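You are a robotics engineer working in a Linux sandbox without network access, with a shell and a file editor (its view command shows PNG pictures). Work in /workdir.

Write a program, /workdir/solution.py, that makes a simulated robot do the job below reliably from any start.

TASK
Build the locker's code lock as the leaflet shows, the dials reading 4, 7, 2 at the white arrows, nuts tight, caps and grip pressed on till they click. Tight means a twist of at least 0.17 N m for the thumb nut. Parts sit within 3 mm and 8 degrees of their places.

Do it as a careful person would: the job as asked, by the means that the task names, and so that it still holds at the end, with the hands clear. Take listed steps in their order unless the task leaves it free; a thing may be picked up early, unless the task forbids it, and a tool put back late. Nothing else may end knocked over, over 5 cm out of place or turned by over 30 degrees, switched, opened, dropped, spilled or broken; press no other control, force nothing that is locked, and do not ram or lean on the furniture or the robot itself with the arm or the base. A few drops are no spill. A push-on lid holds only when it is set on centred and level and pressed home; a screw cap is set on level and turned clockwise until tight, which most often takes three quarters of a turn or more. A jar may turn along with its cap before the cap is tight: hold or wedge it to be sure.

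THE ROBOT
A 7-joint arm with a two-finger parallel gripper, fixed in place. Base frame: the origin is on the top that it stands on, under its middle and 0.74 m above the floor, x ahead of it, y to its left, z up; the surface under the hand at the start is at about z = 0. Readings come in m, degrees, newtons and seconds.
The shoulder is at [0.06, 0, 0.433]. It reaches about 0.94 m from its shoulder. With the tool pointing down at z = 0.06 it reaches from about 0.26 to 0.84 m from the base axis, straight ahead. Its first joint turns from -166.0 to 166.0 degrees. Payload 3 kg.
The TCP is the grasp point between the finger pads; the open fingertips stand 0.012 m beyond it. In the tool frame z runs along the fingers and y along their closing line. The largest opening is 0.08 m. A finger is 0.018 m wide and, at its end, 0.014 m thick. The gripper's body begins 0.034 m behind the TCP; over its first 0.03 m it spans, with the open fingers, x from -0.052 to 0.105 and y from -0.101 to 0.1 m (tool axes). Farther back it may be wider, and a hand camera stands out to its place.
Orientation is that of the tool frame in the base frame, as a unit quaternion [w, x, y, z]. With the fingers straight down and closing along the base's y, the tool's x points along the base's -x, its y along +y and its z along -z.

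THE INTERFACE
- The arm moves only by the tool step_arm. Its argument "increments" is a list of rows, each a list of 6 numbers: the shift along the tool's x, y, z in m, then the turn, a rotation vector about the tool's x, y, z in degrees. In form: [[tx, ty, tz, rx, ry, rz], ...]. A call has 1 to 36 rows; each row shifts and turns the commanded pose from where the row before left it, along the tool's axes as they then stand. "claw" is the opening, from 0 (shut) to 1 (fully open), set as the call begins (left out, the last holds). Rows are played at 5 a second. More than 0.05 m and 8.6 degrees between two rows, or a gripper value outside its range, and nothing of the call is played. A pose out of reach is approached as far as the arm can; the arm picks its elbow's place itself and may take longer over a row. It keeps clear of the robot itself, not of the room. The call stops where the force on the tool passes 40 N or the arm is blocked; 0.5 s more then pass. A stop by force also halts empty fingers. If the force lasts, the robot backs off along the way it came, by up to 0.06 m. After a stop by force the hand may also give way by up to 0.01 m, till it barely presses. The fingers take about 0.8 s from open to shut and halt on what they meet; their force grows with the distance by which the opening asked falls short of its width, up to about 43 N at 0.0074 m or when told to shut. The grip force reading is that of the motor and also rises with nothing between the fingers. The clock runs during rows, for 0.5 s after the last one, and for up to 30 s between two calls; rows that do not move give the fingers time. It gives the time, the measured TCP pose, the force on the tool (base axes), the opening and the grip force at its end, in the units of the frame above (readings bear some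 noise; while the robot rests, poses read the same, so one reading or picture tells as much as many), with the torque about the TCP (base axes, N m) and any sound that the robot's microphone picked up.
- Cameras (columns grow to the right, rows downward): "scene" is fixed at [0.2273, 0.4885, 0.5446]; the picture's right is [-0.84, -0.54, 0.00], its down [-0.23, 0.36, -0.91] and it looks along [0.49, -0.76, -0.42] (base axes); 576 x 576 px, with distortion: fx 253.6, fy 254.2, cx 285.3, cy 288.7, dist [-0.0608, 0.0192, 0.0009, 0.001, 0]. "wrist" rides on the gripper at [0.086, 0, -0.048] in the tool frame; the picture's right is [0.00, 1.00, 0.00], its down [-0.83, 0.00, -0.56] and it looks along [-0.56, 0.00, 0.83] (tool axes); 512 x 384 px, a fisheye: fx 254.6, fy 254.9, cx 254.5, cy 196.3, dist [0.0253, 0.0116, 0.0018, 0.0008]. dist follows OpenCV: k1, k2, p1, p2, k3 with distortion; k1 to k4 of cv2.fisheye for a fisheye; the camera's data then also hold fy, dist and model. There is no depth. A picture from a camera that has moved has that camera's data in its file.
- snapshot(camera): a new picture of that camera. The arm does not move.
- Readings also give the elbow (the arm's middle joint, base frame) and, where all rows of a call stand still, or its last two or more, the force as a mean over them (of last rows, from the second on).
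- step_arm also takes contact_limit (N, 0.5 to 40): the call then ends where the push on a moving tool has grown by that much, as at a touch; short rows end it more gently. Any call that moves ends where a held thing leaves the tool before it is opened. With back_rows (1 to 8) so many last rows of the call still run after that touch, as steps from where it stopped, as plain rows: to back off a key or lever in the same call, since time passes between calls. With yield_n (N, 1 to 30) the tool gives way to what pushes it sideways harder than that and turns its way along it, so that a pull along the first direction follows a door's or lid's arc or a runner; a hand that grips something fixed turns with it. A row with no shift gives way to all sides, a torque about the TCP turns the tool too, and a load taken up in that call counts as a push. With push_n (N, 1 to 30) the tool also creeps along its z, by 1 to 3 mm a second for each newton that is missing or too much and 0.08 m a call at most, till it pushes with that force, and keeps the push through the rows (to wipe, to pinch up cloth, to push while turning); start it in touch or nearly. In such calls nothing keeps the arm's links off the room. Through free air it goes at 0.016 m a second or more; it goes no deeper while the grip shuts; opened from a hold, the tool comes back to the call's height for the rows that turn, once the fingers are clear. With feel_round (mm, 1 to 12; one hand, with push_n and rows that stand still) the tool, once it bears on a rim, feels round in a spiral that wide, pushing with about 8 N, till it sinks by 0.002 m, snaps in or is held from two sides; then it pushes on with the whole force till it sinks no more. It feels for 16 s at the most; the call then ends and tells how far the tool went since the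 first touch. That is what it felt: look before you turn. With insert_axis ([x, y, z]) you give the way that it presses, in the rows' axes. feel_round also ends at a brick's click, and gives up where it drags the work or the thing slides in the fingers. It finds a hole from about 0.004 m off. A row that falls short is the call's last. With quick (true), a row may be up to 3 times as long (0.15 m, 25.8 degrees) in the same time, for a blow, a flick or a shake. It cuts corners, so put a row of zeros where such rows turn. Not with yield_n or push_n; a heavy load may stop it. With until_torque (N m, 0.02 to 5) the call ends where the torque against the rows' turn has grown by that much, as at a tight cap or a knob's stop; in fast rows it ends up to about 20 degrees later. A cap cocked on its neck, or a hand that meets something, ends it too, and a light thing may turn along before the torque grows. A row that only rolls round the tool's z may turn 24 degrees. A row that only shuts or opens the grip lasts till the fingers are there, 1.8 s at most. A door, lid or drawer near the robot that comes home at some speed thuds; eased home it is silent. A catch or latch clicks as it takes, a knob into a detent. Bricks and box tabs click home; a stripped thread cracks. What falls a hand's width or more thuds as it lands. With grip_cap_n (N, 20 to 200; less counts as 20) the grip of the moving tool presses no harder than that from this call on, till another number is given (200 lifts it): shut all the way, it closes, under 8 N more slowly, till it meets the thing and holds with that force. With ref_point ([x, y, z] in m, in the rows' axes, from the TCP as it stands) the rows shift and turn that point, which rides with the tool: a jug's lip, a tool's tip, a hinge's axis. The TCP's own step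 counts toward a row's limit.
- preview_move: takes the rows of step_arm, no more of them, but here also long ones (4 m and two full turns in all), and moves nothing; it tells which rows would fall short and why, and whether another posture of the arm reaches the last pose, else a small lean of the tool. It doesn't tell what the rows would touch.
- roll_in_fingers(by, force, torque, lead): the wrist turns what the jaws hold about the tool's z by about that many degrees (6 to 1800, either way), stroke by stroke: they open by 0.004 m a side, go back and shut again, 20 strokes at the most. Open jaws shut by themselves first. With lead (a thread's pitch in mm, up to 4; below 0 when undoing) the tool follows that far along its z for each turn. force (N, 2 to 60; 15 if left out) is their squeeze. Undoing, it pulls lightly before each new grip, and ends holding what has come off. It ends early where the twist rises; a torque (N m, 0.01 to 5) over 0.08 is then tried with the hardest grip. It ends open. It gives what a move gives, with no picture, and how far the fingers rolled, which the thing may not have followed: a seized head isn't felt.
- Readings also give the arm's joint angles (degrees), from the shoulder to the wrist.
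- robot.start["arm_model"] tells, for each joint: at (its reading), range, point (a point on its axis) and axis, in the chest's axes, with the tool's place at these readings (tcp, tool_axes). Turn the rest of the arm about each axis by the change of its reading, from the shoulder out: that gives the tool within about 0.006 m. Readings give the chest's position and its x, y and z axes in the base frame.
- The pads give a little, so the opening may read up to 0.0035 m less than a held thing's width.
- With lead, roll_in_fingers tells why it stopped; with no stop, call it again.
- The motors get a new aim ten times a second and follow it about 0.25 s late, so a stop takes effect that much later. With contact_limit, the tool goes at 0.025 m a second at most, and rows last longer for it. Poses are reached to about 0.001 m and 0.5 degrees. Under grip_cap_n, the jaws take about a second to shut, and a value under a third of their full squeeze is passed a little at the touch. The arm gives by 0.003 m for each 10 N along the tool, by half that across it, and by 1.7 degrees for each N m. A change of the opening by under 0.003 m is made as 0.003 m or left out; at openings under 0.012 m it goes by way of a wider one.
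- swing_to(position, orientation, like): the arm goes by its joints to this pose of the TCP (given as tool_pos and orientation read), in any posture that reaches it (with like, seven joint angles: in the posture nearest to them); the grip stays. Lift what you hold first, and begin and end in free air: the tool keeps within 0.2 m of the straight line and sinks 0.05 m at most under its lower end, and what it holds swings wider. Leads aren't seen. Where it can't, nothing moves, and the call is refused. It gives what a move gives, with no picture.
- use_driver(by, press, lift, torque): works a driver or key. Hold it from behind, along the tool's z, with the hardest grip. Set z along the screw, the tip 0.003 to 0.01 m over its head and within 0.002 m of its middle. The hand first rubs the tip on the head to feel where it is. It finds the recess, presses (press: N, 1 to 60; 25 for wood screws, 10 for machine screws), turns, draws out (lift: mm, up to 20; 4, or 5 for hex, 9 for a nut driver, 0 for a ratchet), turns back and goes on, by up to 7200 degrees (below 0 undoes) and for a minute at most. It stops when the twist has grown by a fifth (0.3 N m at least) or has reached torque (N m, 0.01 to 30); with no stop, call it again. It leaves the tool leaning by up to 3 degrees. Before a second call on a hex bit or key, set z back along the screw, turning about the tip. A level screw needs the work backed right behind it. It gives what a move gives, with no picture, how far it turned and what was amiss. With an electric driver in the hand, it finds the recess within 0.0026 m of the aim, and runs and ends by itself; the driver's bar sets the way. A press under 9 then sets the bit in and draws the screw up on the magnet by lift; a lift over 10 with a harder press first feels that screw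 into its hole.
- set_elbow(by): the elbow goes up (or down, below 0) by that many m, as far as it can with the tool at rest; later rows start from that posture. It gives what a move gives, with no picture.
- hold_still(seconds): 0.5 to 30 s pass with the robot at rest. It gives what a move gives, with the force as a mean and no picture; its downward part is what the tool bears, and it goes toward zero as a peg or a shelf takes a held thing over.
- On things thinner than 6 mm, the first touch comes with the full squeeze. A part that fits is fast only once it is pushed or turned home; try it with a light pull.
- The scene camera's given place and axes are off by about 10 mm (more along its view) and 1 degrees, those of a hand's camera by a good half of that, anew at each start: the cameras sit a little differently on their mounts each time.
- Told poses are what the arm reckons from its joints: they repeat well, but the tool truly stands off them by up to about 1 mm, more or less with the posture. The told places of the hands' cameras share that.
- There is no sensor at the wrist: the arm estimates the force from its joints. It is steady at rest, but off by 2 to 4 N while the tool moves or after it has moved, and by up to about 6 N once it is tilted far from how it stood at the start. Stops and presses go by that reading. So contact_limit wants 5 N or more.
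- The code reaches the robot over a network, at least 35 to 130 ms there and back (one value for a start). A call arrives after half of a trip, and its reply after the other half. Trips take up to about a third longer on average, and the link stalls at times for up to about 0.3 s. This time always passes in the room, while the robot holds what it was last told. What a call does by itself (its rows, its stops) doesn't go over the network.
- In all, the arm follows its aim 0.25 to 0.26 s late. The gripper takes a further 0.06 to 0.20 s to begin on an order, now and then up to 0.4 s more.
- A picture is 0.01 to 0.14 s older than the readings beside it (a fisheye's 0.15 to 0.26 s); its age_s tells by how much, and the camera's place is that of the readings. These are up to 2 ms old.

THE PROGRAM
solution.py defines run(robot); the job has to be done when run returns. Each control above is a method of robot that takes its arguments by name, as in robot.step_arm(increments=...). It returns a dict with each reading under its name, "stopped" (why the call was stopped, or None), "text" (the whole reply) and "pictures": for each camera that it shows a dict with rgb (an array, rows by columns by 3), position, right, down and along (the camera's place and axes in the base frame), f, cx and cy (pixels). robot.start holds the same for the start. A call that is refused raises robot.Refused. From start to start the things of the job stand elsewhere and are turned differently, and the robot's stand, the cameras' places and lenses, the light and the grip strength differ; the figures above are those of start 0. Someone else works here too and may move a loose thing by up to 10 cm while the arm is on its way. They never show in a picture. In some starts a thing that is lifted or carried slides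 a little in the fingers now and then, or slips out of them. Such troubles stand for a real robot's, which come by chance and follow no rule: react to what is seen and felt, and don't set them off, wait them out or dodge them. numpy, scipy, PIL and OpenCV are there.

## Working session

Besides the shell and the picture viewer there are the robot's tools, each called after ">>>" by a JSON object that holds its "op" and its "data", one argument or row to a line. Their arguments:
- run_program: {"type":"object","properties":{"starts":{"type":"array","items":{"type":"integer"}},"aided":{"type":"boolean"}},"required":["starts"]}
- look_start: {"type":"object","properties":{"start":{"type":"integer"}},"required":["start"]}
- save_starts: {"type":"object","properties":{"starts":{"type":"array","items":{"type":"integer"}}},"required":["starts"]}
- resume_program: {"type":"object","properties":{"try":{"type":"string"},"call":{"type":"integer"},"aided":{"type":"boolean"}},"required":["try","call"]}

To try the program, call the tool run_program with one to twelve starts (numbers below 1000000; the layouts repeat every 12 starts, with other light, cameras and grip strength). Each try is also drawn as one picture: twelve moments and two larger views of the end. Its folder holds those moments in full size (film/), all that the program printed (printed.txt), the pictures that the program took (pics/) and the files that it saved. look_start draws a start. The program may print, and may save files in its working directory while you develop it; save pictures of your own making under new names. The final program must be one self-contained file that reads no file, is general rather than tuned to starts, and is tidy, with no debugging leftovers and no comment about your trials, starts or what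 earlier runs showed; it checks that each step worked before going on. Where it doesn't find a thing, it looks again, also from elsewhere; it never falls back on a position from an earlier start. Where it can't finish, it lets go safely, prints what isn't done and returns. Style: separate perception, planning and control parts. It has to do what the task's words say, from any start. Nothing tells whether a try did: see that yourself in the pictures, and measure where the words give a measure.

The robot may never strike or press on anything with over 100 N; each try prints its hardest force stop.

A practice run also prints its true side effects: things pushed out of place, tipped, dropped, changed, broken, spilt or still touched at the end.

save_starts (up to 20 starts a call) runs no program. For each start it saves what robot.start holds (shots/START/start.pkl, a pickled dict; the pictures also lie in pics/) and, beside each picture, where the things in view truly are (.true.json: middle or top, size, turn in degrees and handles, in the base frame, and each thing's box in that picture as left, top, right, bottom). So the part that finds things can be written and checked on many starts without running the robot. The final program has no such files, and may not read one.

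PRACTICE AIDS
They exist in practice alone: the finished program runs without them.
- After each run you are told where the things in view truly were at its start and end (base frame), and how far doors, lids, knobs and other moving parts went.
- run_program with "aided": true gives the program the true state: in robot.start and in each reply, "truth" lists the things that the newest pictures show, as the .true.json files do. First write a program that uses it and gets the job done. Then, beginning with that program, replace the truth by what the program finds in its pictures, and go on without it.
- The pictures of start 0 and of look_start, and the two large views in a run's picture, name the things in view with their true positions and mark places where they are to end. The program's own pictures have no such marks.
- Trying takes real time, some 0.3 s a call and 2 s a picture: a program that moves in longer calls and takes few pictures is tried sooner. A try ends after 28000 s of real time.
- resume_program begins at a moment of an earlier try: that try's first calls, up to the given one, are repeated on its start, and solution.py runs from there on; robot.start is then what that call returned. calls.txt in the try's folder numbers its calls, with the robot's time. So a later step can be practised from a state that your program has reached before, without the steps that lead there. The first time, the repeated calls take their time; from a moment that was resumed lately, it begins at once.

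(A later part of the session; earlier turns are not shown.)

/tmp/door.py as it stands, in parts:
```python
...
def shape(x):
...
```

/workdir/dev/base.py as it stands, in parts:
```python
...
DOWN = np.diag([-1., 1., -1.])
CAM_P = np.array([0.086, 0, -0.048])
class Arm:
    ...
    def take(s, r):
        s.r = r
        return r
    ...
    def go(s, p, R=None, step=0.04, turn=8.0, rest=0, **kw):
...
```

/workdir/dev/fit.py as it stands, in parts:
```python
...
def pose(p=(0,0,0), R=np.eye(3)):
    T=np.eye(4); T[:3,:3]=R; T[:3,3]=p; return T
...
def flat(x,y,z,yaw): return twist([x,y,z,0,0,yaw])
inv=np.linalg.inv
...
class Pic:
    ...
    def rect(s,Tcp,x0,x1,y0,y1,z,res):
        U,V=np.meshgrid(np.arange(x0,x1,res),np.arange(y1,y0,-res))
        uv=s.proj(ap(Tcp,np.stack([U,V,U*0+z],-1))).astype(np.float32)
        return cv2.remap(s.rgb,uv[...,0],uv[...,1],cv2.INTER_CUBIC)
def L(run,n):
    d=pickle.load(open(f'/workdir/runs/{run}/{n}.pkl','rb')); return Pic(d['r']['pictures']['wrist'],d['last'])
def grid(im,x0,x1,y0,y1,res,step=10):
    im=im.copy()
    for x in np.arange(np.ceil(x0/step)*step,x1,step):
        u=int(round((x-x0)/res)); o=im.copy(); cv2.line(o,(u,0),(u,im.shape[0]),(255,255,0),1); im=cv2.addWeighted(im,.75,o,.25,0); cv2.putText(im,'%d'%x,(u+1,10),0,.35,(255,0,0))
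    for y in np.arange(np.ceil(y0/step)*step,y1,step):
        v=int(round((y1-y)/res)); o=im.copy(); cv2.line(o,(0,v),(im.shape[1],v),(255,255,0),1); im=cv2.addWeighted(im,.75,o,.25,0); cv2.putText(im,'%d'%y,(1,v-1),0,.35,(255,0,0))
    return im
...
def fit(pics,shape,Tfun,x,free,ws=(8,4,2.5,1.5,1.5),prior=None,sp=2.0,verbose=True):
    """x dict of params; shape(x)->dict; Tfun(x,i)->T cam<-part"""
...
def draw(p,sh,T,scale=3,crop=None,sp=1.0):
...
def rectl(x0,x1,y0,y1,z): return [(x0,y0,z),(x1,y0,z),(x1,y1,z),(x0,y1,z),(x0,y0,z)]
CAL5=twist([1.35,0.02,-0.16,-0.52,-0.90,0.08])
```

View /tmp/l1.png

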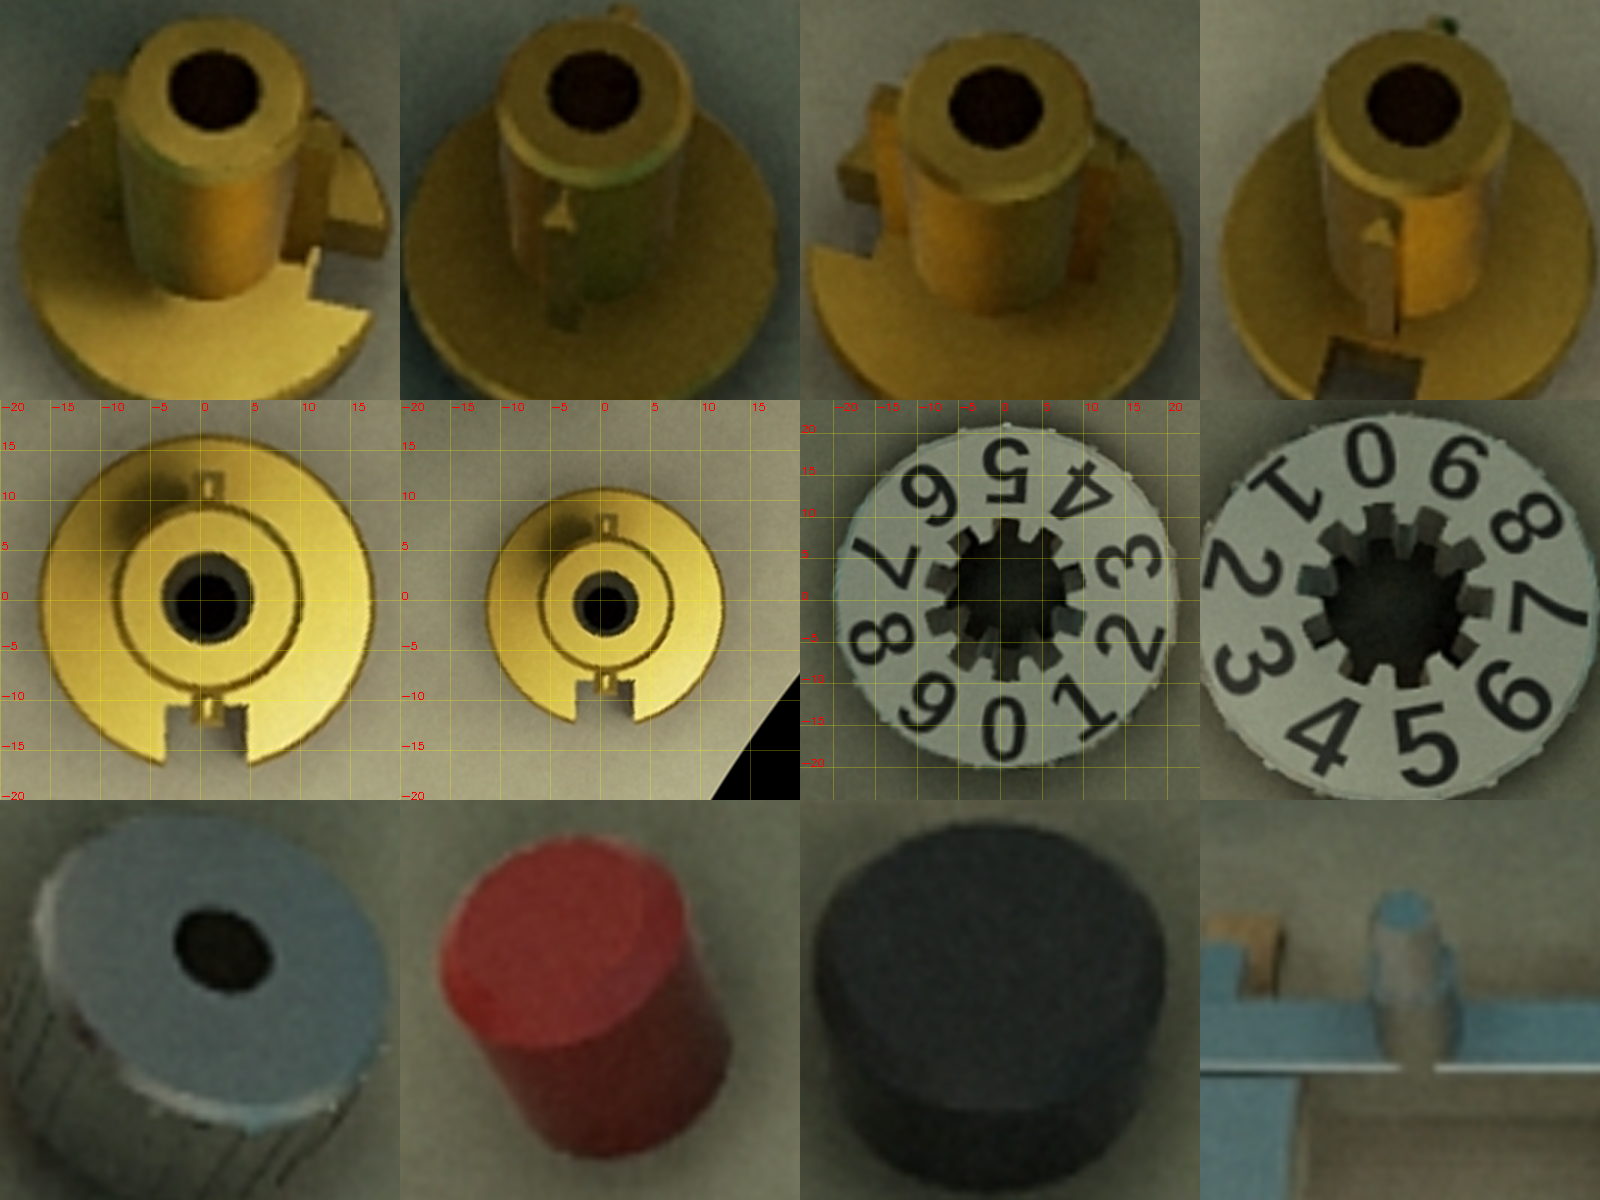

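View /tmp/l2.png

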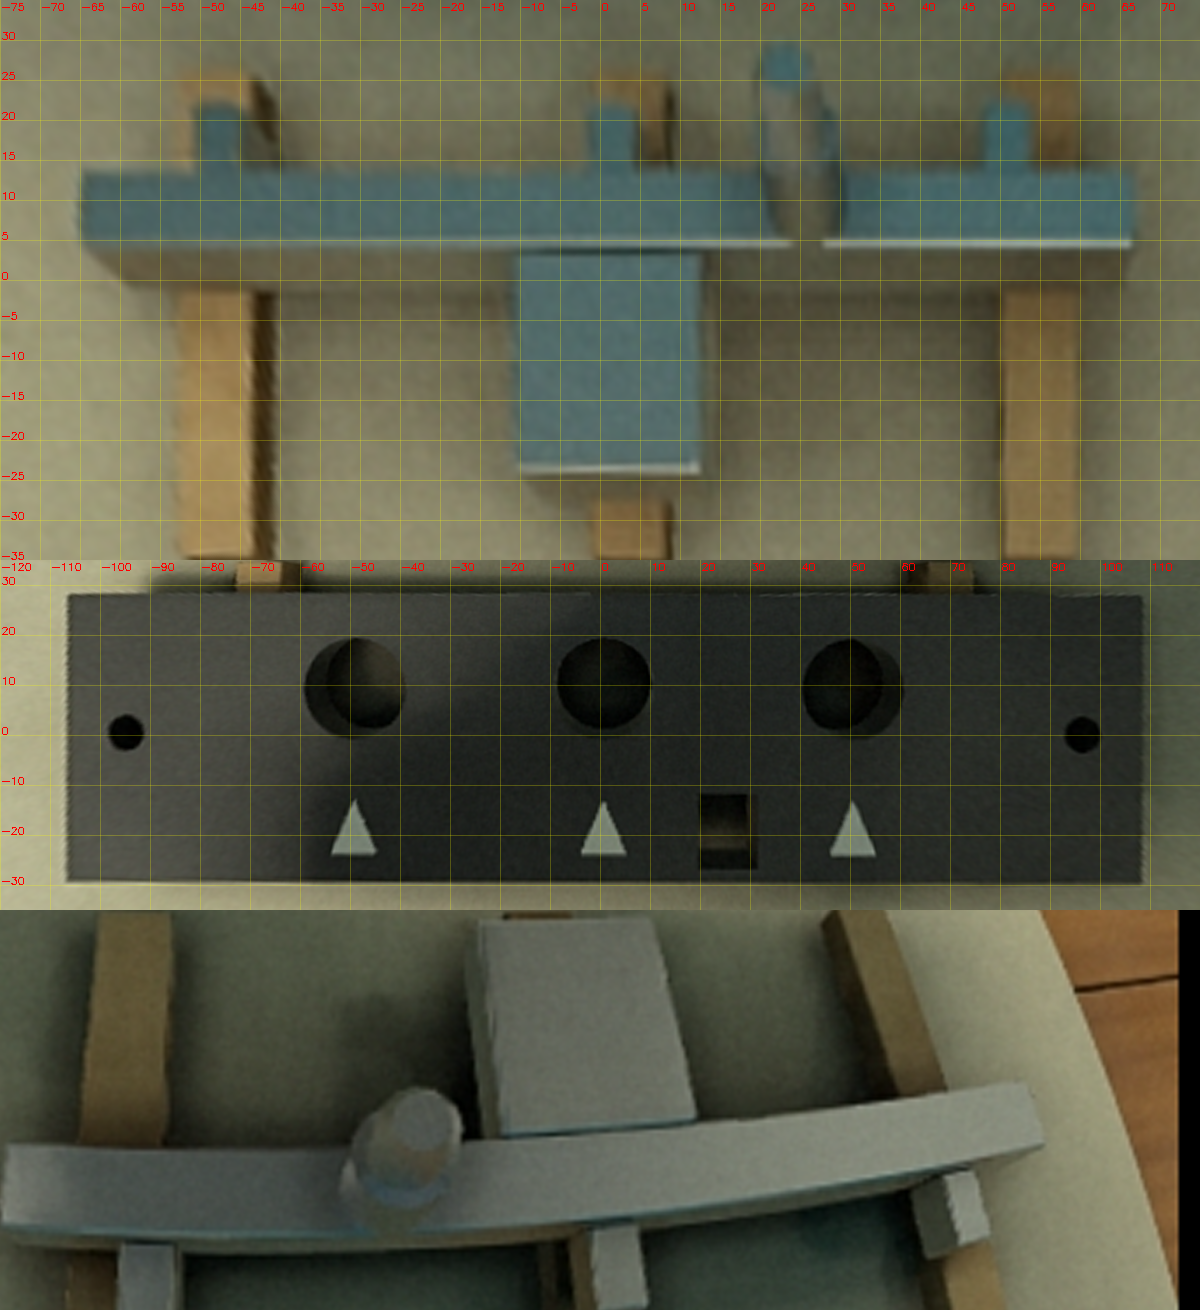

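```bash
cd /workdir; cat > /tmp/parts.py <<'E'
import sys; sys.path.insert(0,'dev')
from fit import *
R5,R4='005_start5','004_start5'
out=[]
def run(name,pics,shape,x,pos,show,crop,scale,fixed=()):
    N=len(pics);print('==',name)
    x=dict(x,X=pos[0],Y=pos[1],W=pos[2]);V=['_%d_%d'%(i,k) for i in range(N) for k in range(3)];G=[k for k in x if k not in fixed];x.update({k:0 for k in V})
    def Tf(x,i): return inv(pics[i].T@CAL5)@flat(x['X'],x['Y'],12,x['W'])@pose([x['_%d_%d'%(i,k)] for k in range(3)])
    pr={k:(0,.25) for k in V}
    x=fit(pics,shape,Tf,x,['X','Y','W']+V,ws=(4,3),prior=pr,sp=1,verbose=False)
    x=fit(pics,shape,Tf,x,G+V,ws=(3,3,2,2,1.5,1.5,1.5),prior=pr,sp=1)
    out.append(np.hstack([draw(pics[i],shape(x),Tf(x,i),scale,(crop,1600//len(show),320),sp=1.2) for i in show]))
def wheel(x):
    a=np.degrees(np.arcsin(x['nw']/x['R']));ny=-np.sqrt(x['R']**2-x['nw']**2)
    return dict(rings=[(0,0,x['t'],x['R'],-90+a,270-a),(0,0,x['h'],x['b']),(0,0,x['h'],x['r2'])],lines=[[(-x['nw'],ny,x['t']),(-x['nw'],x['nd'],x['t']),(x['nw'],x['nd'],x['t']),(x['nw'],ny,x['t'])]],sides=[(0,0,x['r'],x['t']+1,x['h']-2),(0,0,x['R'],0,x['t'])],cyls=[(0,0,x['r'],0,x['h']-1),(0,0,x['R'],0,x['t'])],boxes=[(-1.3,1.3,-9.2,9.2,0,30)])
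run('wheel',[L(R5,n) for n in('wheel250','wheel160','wheel70','wheel-20','wheeltop')]+[L(R4,'wheels'),L(R4,'nut')],wheel,dict(R=17,t=7,h=33,b=3.3,r=7,r2=6.2,nw=4,nd=-10.5),(304,641,-125),[0,1,2,5],(0,0,17),3.3)
def bolt(x):
    z=x['z'];ln=[rectl(-x['a'],x['a'],x['y0'],x['y1'],z),[(-x['tw'],x['y0']-1,x['tz']),(-x['tw'],x['t0'],x['tz']),(x['tw'],x['t0'],x['tz']),(x['tw'],x['y0']-1,x['tz'])]]
    for k in(-1,0,1):c=k*x['fx'];ln.append([(c-x['fw'],x['y1']+1,x['fz']),(c-x['fw'],x['f1'],x['fz']),(c+x['fw'],x['f1'],x['fz']),(c+x['fw'],x['y1']+1,x['fz'])])
    cy=[(x['px'],x['py'],x['r'],z,x['h1']),(x['px'],x['py'],x['r2'],x['h1'],x['h2']-1)]
    return dict(lines=ln,boxes=[(-x['a'],x['a'],x['y0'],x['y1'],6,z)],cyls=cy,sides=cy,rings=[(x['px'],x['py'],x['h2'],x['r3']),(x['px'],x['py'],x['h1'],x['r'])])
run('bolt',[L(R5,n) for n in('bolt0','bolt90','bolt180','nut','wheel70')]+[L(R4,'bolt'),L(R4,'nut')],bolt,dict(z=17,a=66,y0=3.5,y1=13,tw=12,t0=-24,tz=16,fx=50,fw=2.8,f1=24,fz=13,px=25,py=8.5,r=4.5,r2=3,r3=2,h1=30,h2=39),(395,766,-90),[2,5],(10,5,20),3)
def cover(x):
    z=x['z'];ln=[rectl(-x['a'],x['a'],-x['b'],x['b'],z),rectl(x['s0'],x['s1'],x['sy0'],x['sy1'],z)]
    for k in(-1,0,1):c=k*x['px'];ln.append([(c-x['aw'],x['a0'],z),(c+x['aw'],x['a0'],z),(c,x['a1'],z),(c-x['aw'],x['a0'],z)])
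    return dict(lines=ln,rings=[(k*x['px'],x['py'],z,x['pr']) for k in(-1,0,1)]+[(k*x['tx'],x['ty'],z,x['tr']) for k in(-1,1)])
run('cover',[L(R5,n) for n in('cover180','cover90','door0')]+[L(R4,'cover')],cover,dict(z=16,a=108,b=29,s0=19.3,s1=30.7,sy0=-26.5,sy1=-11.5,px=50,py=9,pr=10,aw=4.7,a0=-24,a1=-13,tx=96,ty=0,tr=3.6),(427,191,-90),[3],(0,0,16),3.3)
def disc(x):
    d=dict(rings=[(0,0,x['h'],x['r2']),(0,0,0,x['r'])],sides=[(0,0,x['r'],0,x['h']-1)],cyls=[(0,0,x['r'],0,x['h']-1)])
    if 'b' in x:d['rings'].append((0,0,x['h'],x['b']))
    return d
run('nut',[L(R5,n) for n in('nut','wheel70','bolt180','wheel-20')]+[L(R4,'bolt'),L(R4,'nut'),L(R4,'wheels')],disc,dict(h=13,r=11.6,r2=11,b=3),(314,721,0),[0,2,4,5],(0,0,7),6)
run('grip',[L(R5,n) for n in('nut','wheel70','wheel160')]+[L(R4,'nut'),L(R4,'wheels')],disc,dict(h=18,r=8,r2=7),(244,721,0),[0,1,3,4],(0,0,9),6)
run('cap',[L(R5,n) for n in('cap','dial180','dial90')]+[L(R4,'dial'),L(R4,'doorR')],disc,dict(h=13,r=10.5,r2=9.5),(258,201,0),[0,1,2,3],(0,0,7),5)
run('dial',[L(R5,n) for n in('dial0','dial180','dial90','cap')]+[L(R4,'dial')],disc,dict(h=12,r=20.3,r2=20),(333,191,0),[0,1,3,4],(0,0,7),2.3)
Image.fromarray(np.vstack(out[:3])).save('/tmp/l1.png');Image.fromarray(np.vstack(out[3:])).save('/tmp/l2.png')
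E
time python3 /tmp/parts.py
```

```text
== wheel
med|r| per view [0.23, 0.19, 0.17, 0.24, 0.11, 0.17, 0.26]
R=16.91 t=7.04 h=32.92 b=3.22 r=7.07 r2=6.17 nw=4.12 nd=-10.01 X=303.24 Y=640.48 W=-125.39
== bolt
med|r| per view [0.28, 0.24, 0.26, 0.23, 0.32, 0.16, 0.22]
z=15.04 a=65.77 y0=3.78 y1=13.49 tw=11.76 t0=-24.13 tz=14.96 fx=50.09 fw=2.96 f1=23.46 fz=13.02 px=25.11 py=8.65 r=4.89 r2=3.53 r3=2.44 h1=28.48 h2=38.58 X=394.67 Y=765.24 W=-90.00
== cover
med|r| per view [0.14, 0.15, 0.16, 0.11]
z=15.93 a=107.66 b=28.94 s0=18.99 s1=30.85 sy0=-26.12 sy1=-11.11 px=49.89 py=9.87 pr=10.08 aw=4.76 a0=-23.20 a1=-11.84 tx=95.74 ty=0.92 tr=3.36 X=426.33 Y=190.42 W=-90.12
== nut
med|r| per view [0.35, 0.24, 0.3, 0.19, 0.08, 0.17, 0.1]
h=11.94 r=12.42 r2=11.21 b=3.10 X=313.76 Y=720.63 W=0.26
== grip
med|r| per view [0.24, 0.18, 0.12, 0.32, 0.24]
h=16.69 r=7.76 r2=6.05 X=243.25 Y=721.20 W=-0.07
== cap
med|r| per view [0.18, 0.18, 0.12, 0.11, 0.14]
h=11.88 r=10.15 r2=8.82 X=257.36 Y=200.77 W=2.65
== dial
med|r| per view [0.24, 0.24, 0.28, 0.28, 0.25]
h=10.40 r=21.10 r2=21.05 X=332.55 Y=190.59 W=-6.48
real	0m5.166s
user	0m7.281s
sys	0m0.146s
```

View /tmp/l1.png

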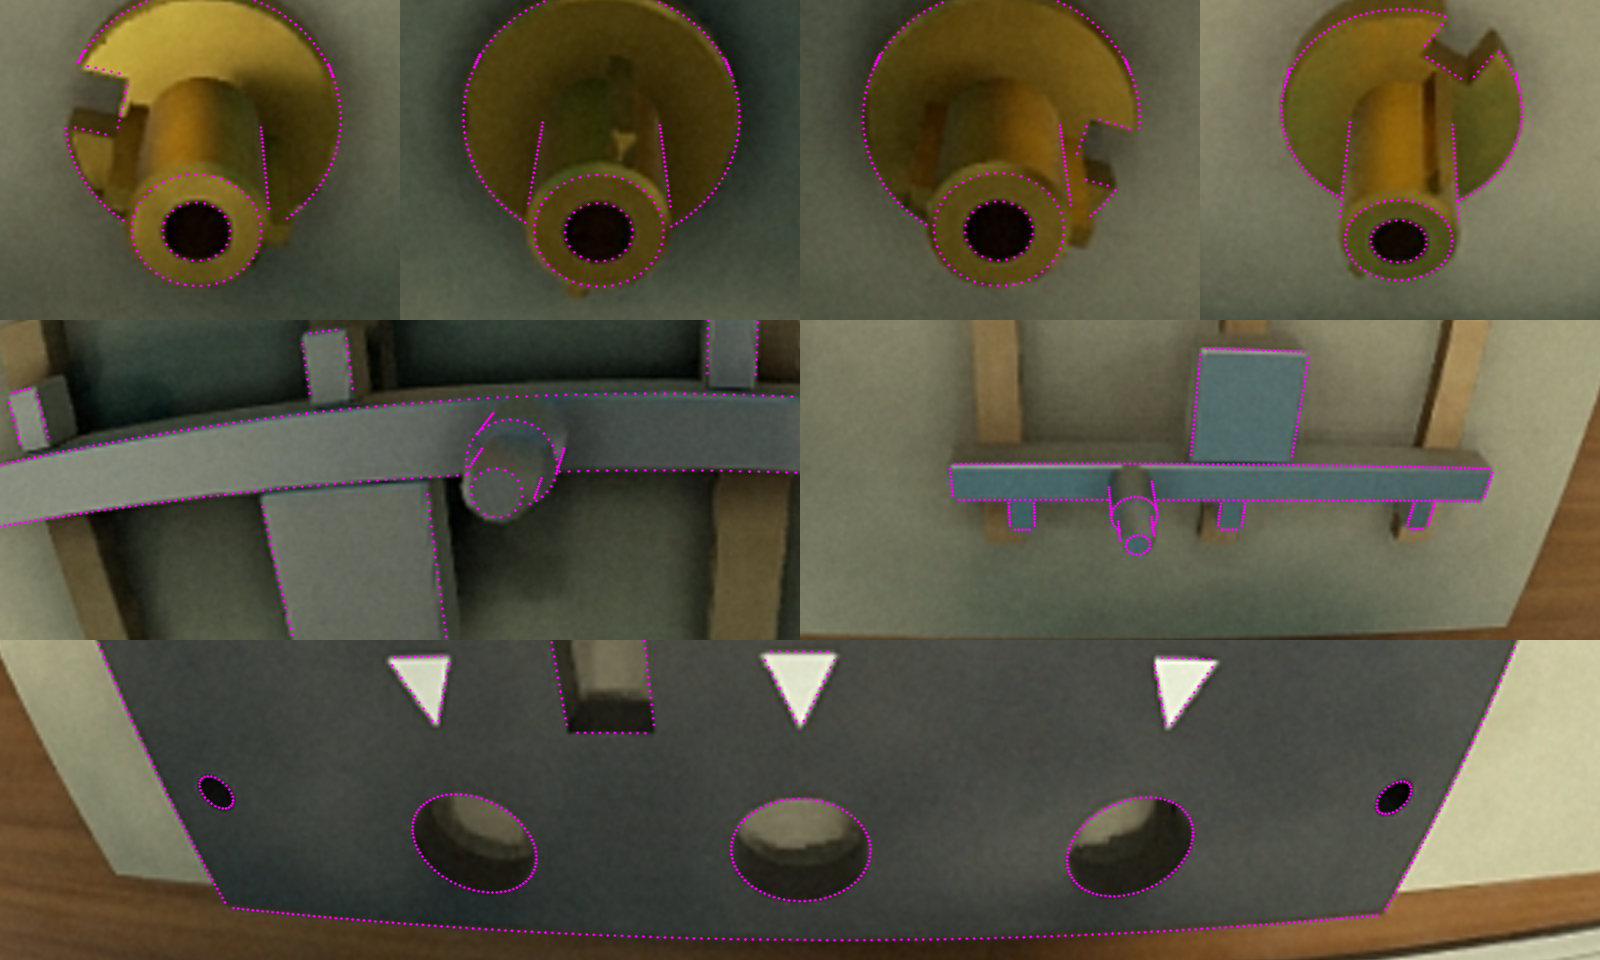

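```bash
cd /workdir
cat > /tmp/fing.py <<'E'
import sys; sys.path.insert(0,'dev')
from fit import *
R5='005_start5'
pics=[L(R5,n) for n in('claw50','claw25','claw0','cap','door0','door4','door5','dial90','wheel70')]
def tool(p):
    q=p.last['orientation'];return pose(np.array(p.last['tool_pos'])*1000,Rot.from_quat([q[1],q[2],q[3],q[0]]).as_matrix())
for p in pics:
    M=inv(tool(p))@p.T;print(np.round(M[:3,3],2),np.round(Rot.from_matrix(M[:3,:3]).as_euler('xyz',degrees=True),2),p.last['opening']); p.mask=np.zeros((384,512))
Ms=[inv(tool(p))@p.T for p in pics];M=pose(np.mean([m[:3,3] for m in Ms],0),Rot.from_matrix([m[:3,:3] for m in Ms]).mean().as_matrix());print(np.round(M,4))
# side views: rectify on the plane x=+9 of the tool
T=inv(M@CAL5)@pose((8.8,0,0),np.array([[0,0,1],[1,0,0],[0,1,0]]))
ims=[grid(pics[i].rect(T,-70,70,-40,20,0,.1),-70,70,-40,20,.1,5) for i in(1,4)]
Image.fromarray(np.vstack(ims)).save('/tmp/l1.png')
E
python3 /tmp/fing.py
```

```text
[ 85.94   0.39 -47.19] [-34.19  -0.1   89.98] 0.04
[ 85.94   0.39 -47.19] [-34.19  -0.1   89.99] 0.02
[ 86.17   0.39 -47.05] [-34.35  -0.1   89.99] 0.0
[ 85.83   0.62 -47.09] [-3.417e+01 -8.000e-02  8.997e+01] 0.08
[ 86.    -0.19 -47.1 ] [-3.420e+01  5.000e-02  8.993e+01] 0.08
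[ 85.84   0.56 -46.82] [-34.25  -0.1   89.9 ] 0.08
[ 86.1    0.29 -47.06] [-3.422e+01  4.000e-02  8.994e+01] 0.08
[ 8.580e+01  4.000e-02 -4.696e+01] [-3.417e+01  1.000e-02  8.992e+01] 0.08
[ 85.99   0.36 -47.43] [-3.414e+01 -3.000e-02  8.994e+01] 0.08
[[ 9.00000e-04 -8.27000e-01 -5.62200e-01  8.59572e+01]
 [ 1.00000e+00  1.10000e-03 -2.00000e-04  3.17100e-01]
 [ 8.00000e-04 -5.62200e-01  8.27000e-01 -4.71013e+01]
 [ 0.00000e+00  0.00000e+00  0.00000e+00  1.00000e+00]]
```

View /tmp/l1.png

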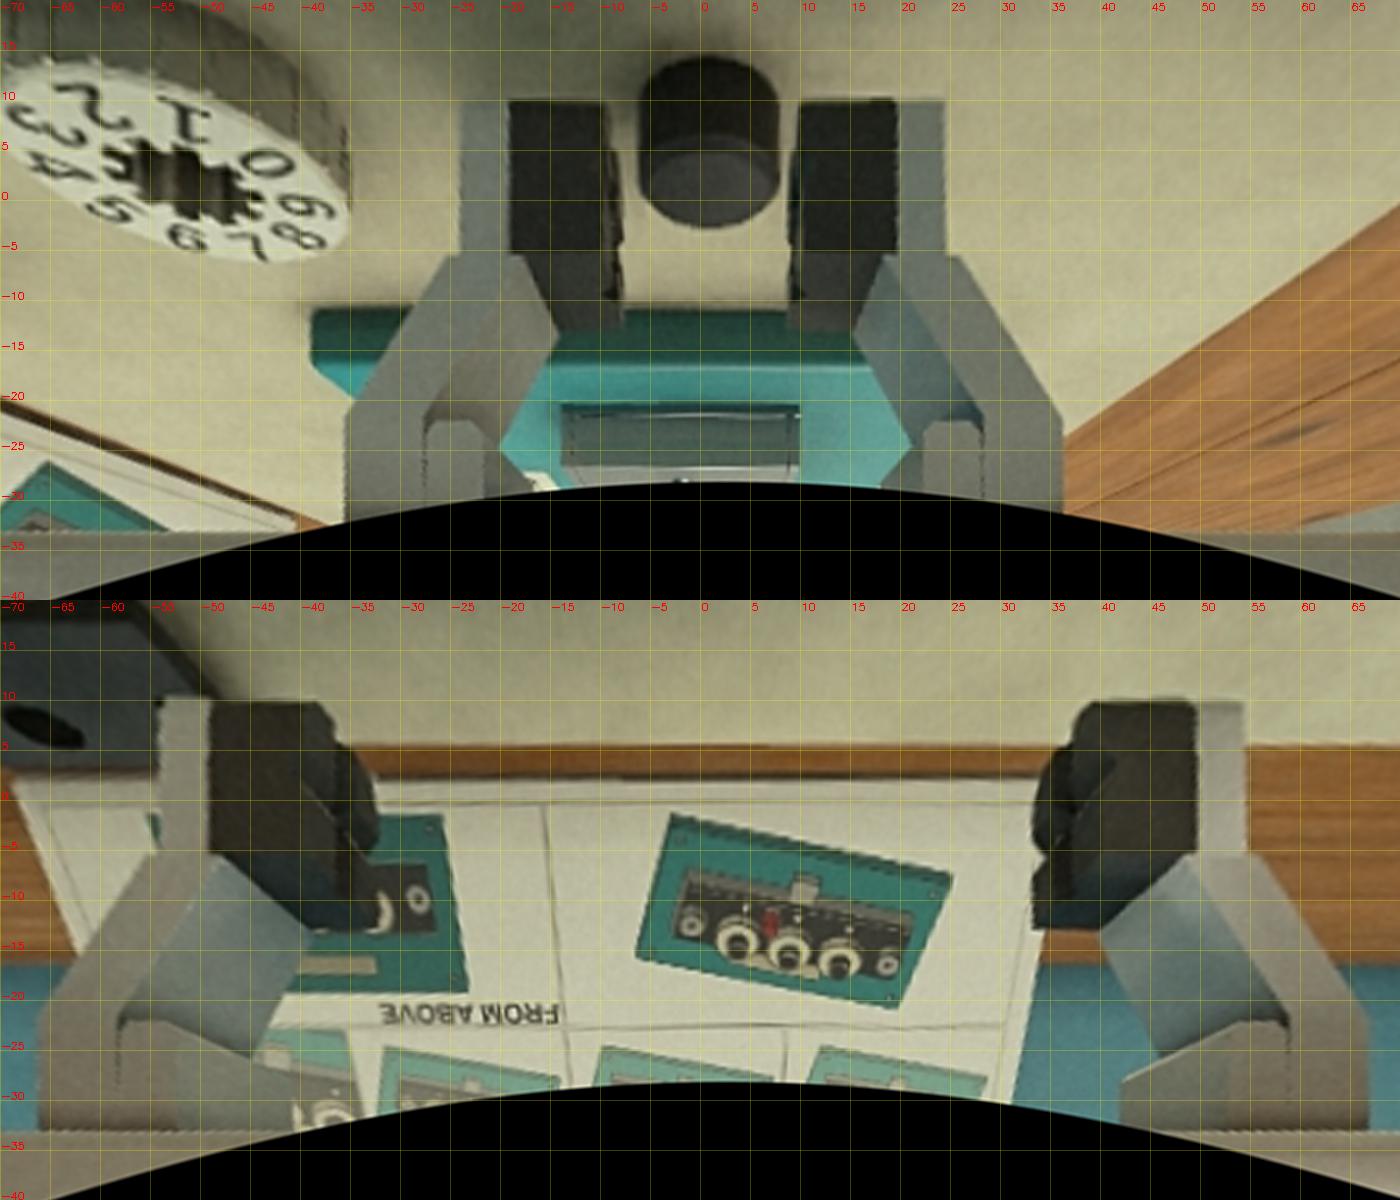

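```bash
cd /workdir; cat > dev/e1.py <<'E'
def run(robot):
    import os
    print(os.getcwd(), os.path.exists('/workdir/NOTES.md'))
    a = Arm(robot)
    def show(t):
        r = a.r
        print(t, r['time'], np.round(np.array(r['tool_pos'])*1000,1), r['orientation'], r['wrist_force'], r.get('mean force'), r['torque'])
    def cam():
        c = robot.snapshot(camera='wrist')['pictures']['wrist']
        R = np.stack([c['right'], c['down'], c['along']], 1); M = np.array([[0,-.8268,-.5625],[1,0,0],[0,-.5625,.8268]])
        print('   cam->tcp', np.round((c['position'] - R @ M.T @ CAM_P) * 1000, 2), c['along'], c['age_s'])
    cam(); show('start')
    a.go([0.3, 0.45, 0.2], DOWN, rest=0); show('go'); cam()
    for i in range(3):
        a.take(robot.step_arm(increments=[[0]*6])); show('zero'); cam()
    a.take(robot.hold_still(seconds=1)); show('hold'); cam()
    for i in range(4):
        a.take(robot.step_arm(increments=[[0.0003,0,0,0,0,0]])); show('x-0.3')
    cam()
    for i in range(4):
        a.take(robot.step_arm(increments=[[0,0.005,0,0,0,0]])); show('y+5')
    cam()
    for i in range(4):
        a.take(robot.step_arm(increments=[[0,-0.005,0,0,0,0]]+[[0]*6]*2)); show('y-5')
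    cam()
    for i in range(3):
        a.take(robot.step_arm(increments=[[0,0,0.02,0,0,0]]+[[0]*6]*2)); show('z-20')
    cam()
    # touch the board with shut fingers
    a.go([0.17, 0.45, 0.14], DOWN, claw=0.1); a.go([0.17, 0.45, 0.035], DOWN, rest=2); show('above'); cam()
    a.take(robot.step_arm(increments=[[0,0,0.001,0,0,0]]*18, contact_limit=5)); show('touch'); print(a.r['text']); cam()
    a.take(robot.step_arm(increments=[[0]*6]*3)); show('zero')
    for i in range(4):
        a.take(robot.step_arm(increments=[[0,0,0.001,0,0,0]]+[[0]*6]*2)); show('press')
    for i in range(2):
        a.take(robot.step_arm(increments=[[0]*6]*3)); show('zero')
    for i in range(7):
        a.take(robot.step_arm(increments=[[0,0,-0.001,0,0,0]]+[[0]*6]*2)); show('up')
    a.go([0.17, 0.45, 0.14], DOWN)
E
cat dev/base.py dev/e1.py > solution.py
```

```text
(no output)
```

>>> {"op": "run_program", "data": {
  "starts": [5],
  "aided": true
}}

```text
start 5: the program ran to its end; ended at 43 s after 50 calls; force stops 0; side effects: none; picture: runs/006_start5/film.png
truly, at the start (base frame, m): small locker door middle [0.273, 0.451, 0.042], turned -90.0 degrees; lock bolt middle [0.395, 0.766, 0.035], turned -90.0 degrees; lock cover middle [0.427, 0.191, 0.024], turned -90.0 degrees; notched wheel middle [0.234, 0.641, 0.029], turned -40.0 degrees; number dial middle [0.333, 0.261, 0.018], turned -70.0 degrees; notched wheel middle [0.304, 0.641, 0.029], turned -125.0 degrees; number dial middle [0.333, 0.191, 0.018], turned -170.0 degrees; notched wheel middle [0.373, 0.641, 0.029], turned 10.0 degrees; number dial middle [0.333, 0.121, 0.018], turned 40.0 degrees; dial cap middle [0.258, 0.261, 0.019], turned -90.0 degrees; dial cap middle [0.258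, 0.201, 0.019], turned -90.0 degrees; dial cap middle [0.258, 0.141, 0.019], turned -90.0 degrees; thumb nut middle [0.314, 0.721, 0.019], turned -90.0 degrees; thumb nut middle [0.314, 0.786, 0.019], turned -90.0 degrees; bolt grip middle [0.244, 0.721, 0.021], turned -90.0 degrees; cream work board middle [0.303, 0.451, 0.01], turned -90.0 degrees
truly, at the end (base frame, m): small locker door middle [0.273, 0.451, 0.042], turned -90.0 degrees; lock bolt middle [0.395, 0.766, 0.035], turned -90.0 degrees; lock cover middle [0.427, 0.191, 0.024], turned -90.0 degrees; notched wheel middle [0.234, 0.641, 0.029], turned -40.0 degrees; number dial middle [0.333, 0.261, 0.018], turned -70.0 degrees; notched wheel middle [0.304, 0.641, 0.029], turned -125.0 degrees; number dial middle [0.333, 0.191, 0.018], turned -170.0 degrees; notched wheel middle [0.373, 0.641, 0.029], turned 10.0 degrees; number dial middle [0.333, 0.121, 0.018], turned 40.0 degrees; dial cap middle [0.258, 0.261, 0.019], turned -90.0 degrees; dial cap middle [0.258, 0.201, 0.019], turned -90.0 degrees; dial cap middle [0.258, 0.141, 0.019], turned -90.0 degrees; thumb nut middle [0.314, 0.721, 0.019], turned -90.0 degrees; thumb nut middle [0.314, 0.786, 0.019], turned -90.0 degrees; bolt grip middle [0.244, 0.721, 0.021], turned -90.0 degrees; cream work board middle [0.303, 0.451, 0.01], turned -90.0 degrees
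 [-0.002, 0.003, 1.0, -0.002] [0.8, 0.6, -0.6] [1.13, 0.75, -0.45] [0.03, 0.06, 0.17]
   cam->tcp [168.87 449.52  33.47] [ 0.5603 -0.0049 -0.8283] 0.159
touch 26.1 [169.7 450.2  24.2] [-0.002, 0.003, 1.0, -0.002] [-0.2, -0.3, -0.6] None [0.22, -0.16, 0.11]
time: 26.1
tool_pos: [0.1697, 0.4502, 0.0242]
orientation: [-0.002, 0.003, 1.0, -0.002]
wrist_force: [-0.2, -0.3, -0.6]
torque: [0.22, -0.16, 0.11]
opening: 0.007
gripper_force: 0.0
joint angles: [73.9, 42.4, 0.8, 134.5, -8.1, 3.3, 82.8]
elbow: [0.135, 0.264, 0.6109]
joints allow a turn about the tool's z of: [90.0, -340.0]
chest position: [0.0001, -0.0001, 0.4331]
chest axes: [[1.0, 0.0, 0.0], [0.0, 1.0, 0.0], [0.0, 0.0, 1.0]]
stopped in row 14: the force on the tool changed by as much as was asked; the commanded pose now lies on the row's line, as far along as the tool got
   cam->tcp [169.27 450.1   23.37] [ 0.5603 -0.005  -0.8283] 0.186
zero 27.3 [169.7 450.2  24.2] [-0.002, 0.003, 1.0, -0.002] [-0.3, -0.3, -0.7] [-0.32, -0.23, -0.42] [0.2, -0.16, 0.12]
press 28.4 [169.6 450.5  24.1] [-0.001, 0.003, 1.0, -0.001] [0.4, 0.1, 2.3] [0.0, -0.1, 2.18] [0.26, -0.06, 0.1]
press 29.6 [169.6 450.2  24.1] [-0.001, 0.002, 1.0, -0.001] [-1.1, -0.9, 4.9] [-1.16, -0.22, 5.29] [0.3, -0.07, 0.1]
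press 30.7 [169.6 450.4  24.1] [0.0, 0.002, 1.0, -0.001] [1.0, -0.6, 6.8] [0.81, -0.72, 7.32] [0.17, -0.04, 0.12]
press 31.9 [169.6 450.6  24.1] [0.0, 0.002, 1.0, -0.001] [0.7, -1.5, 9.7] [-0.33, -0.95, 9.79] [0.43, -0.06, 0.11]
zero 33.0 [169.6 450.5  24.1] [0.0, 0.002, 1.0, -0.001] [0.9, -1.5, 9.6] [0.76, -0.9, 9.69] [0.46, -0.04, 0.14]
zero 34.2 [169.6 450.6  24.1] [0.0, 0.002, 1.0, -0.001] [0.6, -1.4, 9.8] [0.73, -0.84, 9.63] [0.43, -0.08, 0.12]
up 35.4 [169.6 450.1  24.1] [0.0, 0.002, 1.0, -0.001] [0.8, -1.2, 7.2] [0.96, -0.76, 6.97] [0.39, -0.04, 0.14]
up 36.5 [169.6 450.5  24.1] [-0.001, 0.002, 1.0, -0.001] [0.3, -1.3, 4.1] [0.46, -1.56, 4.86] [0.35, -0.02, 0.09]
up 37.6 [169.6 449.9  24.1] [-0.001, 0.002, 1.0, -0.001] [1.2, -0.5, 2.0] [1.24, 0.04, 1.88] [0.29, 0.04, 0.08]
up 38.8 [169.6 449.9  24.2] [-0.002, 0.003, 1.0, -0.002] [1.0, 0.2, -1.1] [1.13, 0.06, -0.75] [0.18, 0.01, 0.07]
up 40.0 [169.4 449.9  25.1] [-0.002, 0.003, 1.0, -0.002] [1.1, -0.2, -1.2] [1.11, 0.03, -1.1] [0.18, 0.01, 0.04]
up 41.1 [169.5 449.9  26.1] [-0.002, 0.003, 1.0, -0.002] [0.9, 0.2, -0.8] [0.98, 0.11, -0.77] [0.15, -0.03, 0.01]
up 42.3 [169.4 450.   27. ] [-0.002, 0.003, 1.0, -0.002] [1.0, 0.1, -1.0] [1.12, -0.05, -0.87] [0.11, -0.02, 0.0]
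```

```bash
cd /workdir; cat runs/006_start5/printed.txt
```

```text
/workdir/runs/006_start5 True
   cam->tcp [325.07 359.8  292.86] [ 5.621e-01  4.000e-04 -8.270e-01] 0.179
start 0.0 [325.1 359.7 293.6] [-0.001, 0.0, 1.0, 0.0] [0.0, 0.0, 0.0] None [0.0, 0.0, 0.0]
go 1.4 [299.6 449.6 199.3] [-0.001, 0.0, 1.0, -0.002] [0.3, -0.1, -1.2] None [0.06, -0.13, 0.03]
   cam->tcp [299.77 449.76 198.65] [ 0.562  -0.0019 -0.8271] 0.18
zero 2.2 [299.9 449.3 199.8] [0.0, 0.0, 1.0, 0.0] [0.9, 0.3, -1.3] [0.82, 0.3, -1.24] [0.03, -0.04, 0.01]
   cam->tcp [299.87 449.37 198.96] [ 5.621e-01  1.000e-04 -8.270e-01] 0.158
zero 3.0 [299.9 449.3 199.8] [0.0, 0.0, 1.0, -0.001] [1.0, 0.2, -1.0] [0.82, 0.31, -1.23] [0.02, -0.03, 0.02]
   cam->tcp [299.87 449.37 198.96] [ 0.5621 -0.     -0.827 ] 0.169
zero 3.8 [299.9 449.3 199.8] [0.0, 0.0, 1.0, -0.001] [0.9, 0.3, -1.2] [0.83, 0.34, -1.25] [0.01, -0.05, 0.02]
   cam->tcp [299.87 449.37 198.96] [ 0.5621 -0.     -0.827 ] 0.169
hold 5.4 [299.9 449.3 199.7] [0.0, 0.0, 1.0, -0.001] [0.8, 0.4, -1.3] [0.85, 0.29, -1.25] [0.02, -0.06, 0.02]
   cam->tcp [299.87 449.37 198.96] [ 0.5621 -0.     -0.827 ] 0.181
x-0.3 6.2 [299.9 449.2 199.8] [0.0, 0.0, 1.0, -0.001] [0.7, 0.5, -1.3] None [0.0, -0.07, 0.02]
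x-0.3 7.0 [299.9 449.3 199.8] [0.0, 0.0, 1.0, -0.001] [0.7, 0.5, -1.3] None [0.0, -0.07, 0.01]
x-0.3 7.8 [299.3 450.1 199.7] [0.0, 0.0, 1.0, -0.001] [0.5, 1.1, -1.6] None [-0.03, -0.12, 0.01]
x-0.3 8.5 [299.4 450.1 199.7] [0.0, 0.0, 1.0, -0.001] [0.8, 1.0, -1.4] None [-0.02, -0.09, 0.01]
   cam->tcp [299.17 450.29 198.86] [ 5.621e-01  2.000e-04 -8.270e-01] 0.188
y+5 9.3 [299.3 454.3 199.6] [-0.001, 0.0, 1.0, -0.001] [-0.2, 1.1, -0.9] None [-0.02, -0.21, 0.0]
y+5 10.1 [299.1 460.5 199.8] [0.0, 0.0, 1.0, -0.001] [1.2, 0.3, -1.0] None [0.07, -0.08, -0.03]
y+5 10.8 [299.3 464.6 200. ] [0.0, 0.0, 1.0, -0.001] [0.9, 0.2, 0.4] None [0.05, -0.03, -0.04]
y+5 11.6 [299.  470.  199.9] [-0.001, 0.0, 1.0, -0.001] [0.6, 0.9, 0.5] None [0.0, -0.06, -0.08]
   cam->tcp [298.86 469.82 198.93] [ 5.618e-01 -8.000e-04 -8.272e-01] 0.184
y-5 12.8 [299.4 465.6 199.8] [0.0, 0.0, 1.0, -0.001] [1.2, 1.0, 0.5] [1.04, 0.77, 0.24] [-0.02, 0.17, -0.06]
y-5 13.9 [299.6 460.5 199.5] [0.0, 0.0, 1.0, 0.0] [1.0, 0.6, -0.6] [0.97, 0.6, -0.59] [0.01, 0.22, -0.02]
y-5 15.1 [299.  454.9 199.7] [0.0, 0.0, 1.0, -0.001] [0.7, 1.9, -0.3] [0.81, 1.68, -0.27] [-0.09, 0.19, -0.01]
y-5 16.2 [299.2 449.5 200.3] [0.0, 0.0, 1.0, 0.0] [0.6, 2.5, -0.1] [0.66, 2.24, -0.31] [-0.22, 0.07, 0.03]
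   cam->tcp [299.07 449.86 199.65] [ 5.620e-01 -1.000e-04 -8.271e-01] 0.183
z-20 17.4 [299.1 450.  180.4] [0.0, 0.0, 1.0, 0.0] [1.2, 0.9, 1.2] [1.36, 0.98, 0.83] [-0.03, 0.07, 0.13]
z-20 18.6 [299.  449.7 160.1] [0.0, 0.0, 1.0, -0.001] [-0.1, 1.0, 0.0] [0.05, 1.07, -0.16] [-0.09, -0.07, 0.11]
z-20 19.7 [299.4 449.9 140.5] [0.0, 0.0, 1.0, 0.0] [0.5, -0.4, -0.2] [0.77, -0.02, -0.32] [0.12, 0.0, 0.02]
   cam->tcp [299.38 449.96 139.57] [ 0.5622 -0.     -0.827 ] 0.163
above 22.7 [169.3 449.6  34.2] [-0.002, 0.003, 1.0, -0.002] [0.8, 0.6, -0.6] [1.13, 0.75, -0.45] [0.03, 0.06, 0.17]
   cam->tcp [168.87 449.52  33.47] [ 0.5603 -0.0049 -0.8283] 0.159
touch 26.1 [169.7 450.2  24.2] [-0.002, 0.003, 1.0, -0.002] [-0.2, -0.3, -0.6] None [0.22, -0.16, 0.11]
time: 26.1
tool_pos: [0.1697, 0.4502, 0.0242]
orientation: [-0.002, 0.003, 1.0, -0.002]
wrist_force: [-0.2, -0.3, -0.6]
torque: [0.22, -0.16, 0.11]
opening: 0.007
gripper_force: 0.0
joint angles: [73.9, 42.4, 0.8, 134.5, -8.1, 3.3, 82.8]
elbow: [0.135, 0.264, 0.6109]
joints allow a turn about the tool's z of: [90.0, -340.0]
chest position: [0.0001, -0.0001, 0.4331]
chest axes: [[1.0, 0.0, 0.0], [0.0, 1.0, 0.0], [0.0, 0.0, 1.0]]
stopped in row 14: the force on the tool changed by as much as was asked; the commanded pose now lies on the row's line, as far along as the tool got
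   cam->tcp [169.27 450.1   23.37] [ 0.5603 -0.005  -0.8283] 0.186
zero 27.3 [169.7 450.2  24.2] [-0.002, 0.003, 1.0, -0.002] [-0.3, -0.3, -0.7] [-0.32, -0.23, -0.42] [0.2, -0.16, 0.12]
press 28.4 [169.6 450.5  24.1] [-0.001, 0.003, 1.0, -0.001] [0.4, 0.1, 2.3] [0.0, -0.1, 2.18] [0.26, -0.06, 0.1]
press 29.6 [169.6 450.2  24.1] [-0.001, 0.002, 1.0, -0.001] [-1.1, -0.9, 4.9] [-1.16, -0.22, 5.29] [0.3, -0.07, 0.1]
press 30.7 [169.6 450.4  24.1] [0.0, 0.002, 1.0, -0.001] [1.0, -0.6, 6.8] [0.81, -0.72, 7.32] [0.17, -0.04, 0.12]
press 31.9 [169.6 450.6  24.1] [0.0, 0.002, 1.0, -0.001] [0.7, -1.5, 9.7] [-0.33, -0.95, 9.79] [0.43, -0.06, 0.11]
zero 33.0 [169.6 450.5  24.1] [0.0, 0.002, 1.0, -0.001] [0.9, -1.5, 9.6] [0.76, -0.9, 9.69] [0.46, -0.04, 0.14]
zero 34.2 [169.6 450.6  24.1] [0.0, 0.002, 1.0, -0.001] [0.6, -1.4, 9.8] [0.73, -0.84, 9.63] [0.43, -0.08, 0.12]
up 35.4 [169.6 450.1  24.1] [0.0, 0.002, 1.0, -0.001] [0.8, -1.2, 7.2] [0.96, -0.76, 6.97] [0.39, -0.04, 0.14]
up 36.5 [169.6 450.5  24.1] [-0.001, 0.002, 1.0, -0.001] [0.3, -1.3, 4.1] [0.46, -1.56, 4.86] [0.35, -0.02, 0.09]
up 37.6 [169.6 449.9  24.1] [-0.001, 0.002, 1.0, -0.001] [1.2, -0.5, 2.0] [1.24, 0.04, 1.88] [0.29, 0.04, 0.08]
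up 38.8 [169.6 449.9  24.2] [-0.002, 0.003, 1.0, -0.002] [1.0, 0.2, -1.1] [1.13, 0.06, -0.75] [0.18, 0.01, 0.07]
up 40.0 [169.4 449.9  25.1] [-0.002, 0.003, 1.0, -0.002] [1.1, -0.2, -1.2] [1.11, 0.03, -1.1] [0.18, 0.01, 0.04]
up 41.1 [169.5 449.9  26.1] [-0.002, 0.003, 1.0, -0.002] [0.9, 0.2, -0.8] [0.98, 0.11, -0.77] [0.15, -0.03, 0.01]
up 42.3 [169.4 450.   27. ] [-0.002, 0.003, 1.0, -0.002] [1.0, 0.1, -1.0] [1.12, -0.05, -0.87] [0.11, -0.02, 0.0]
```

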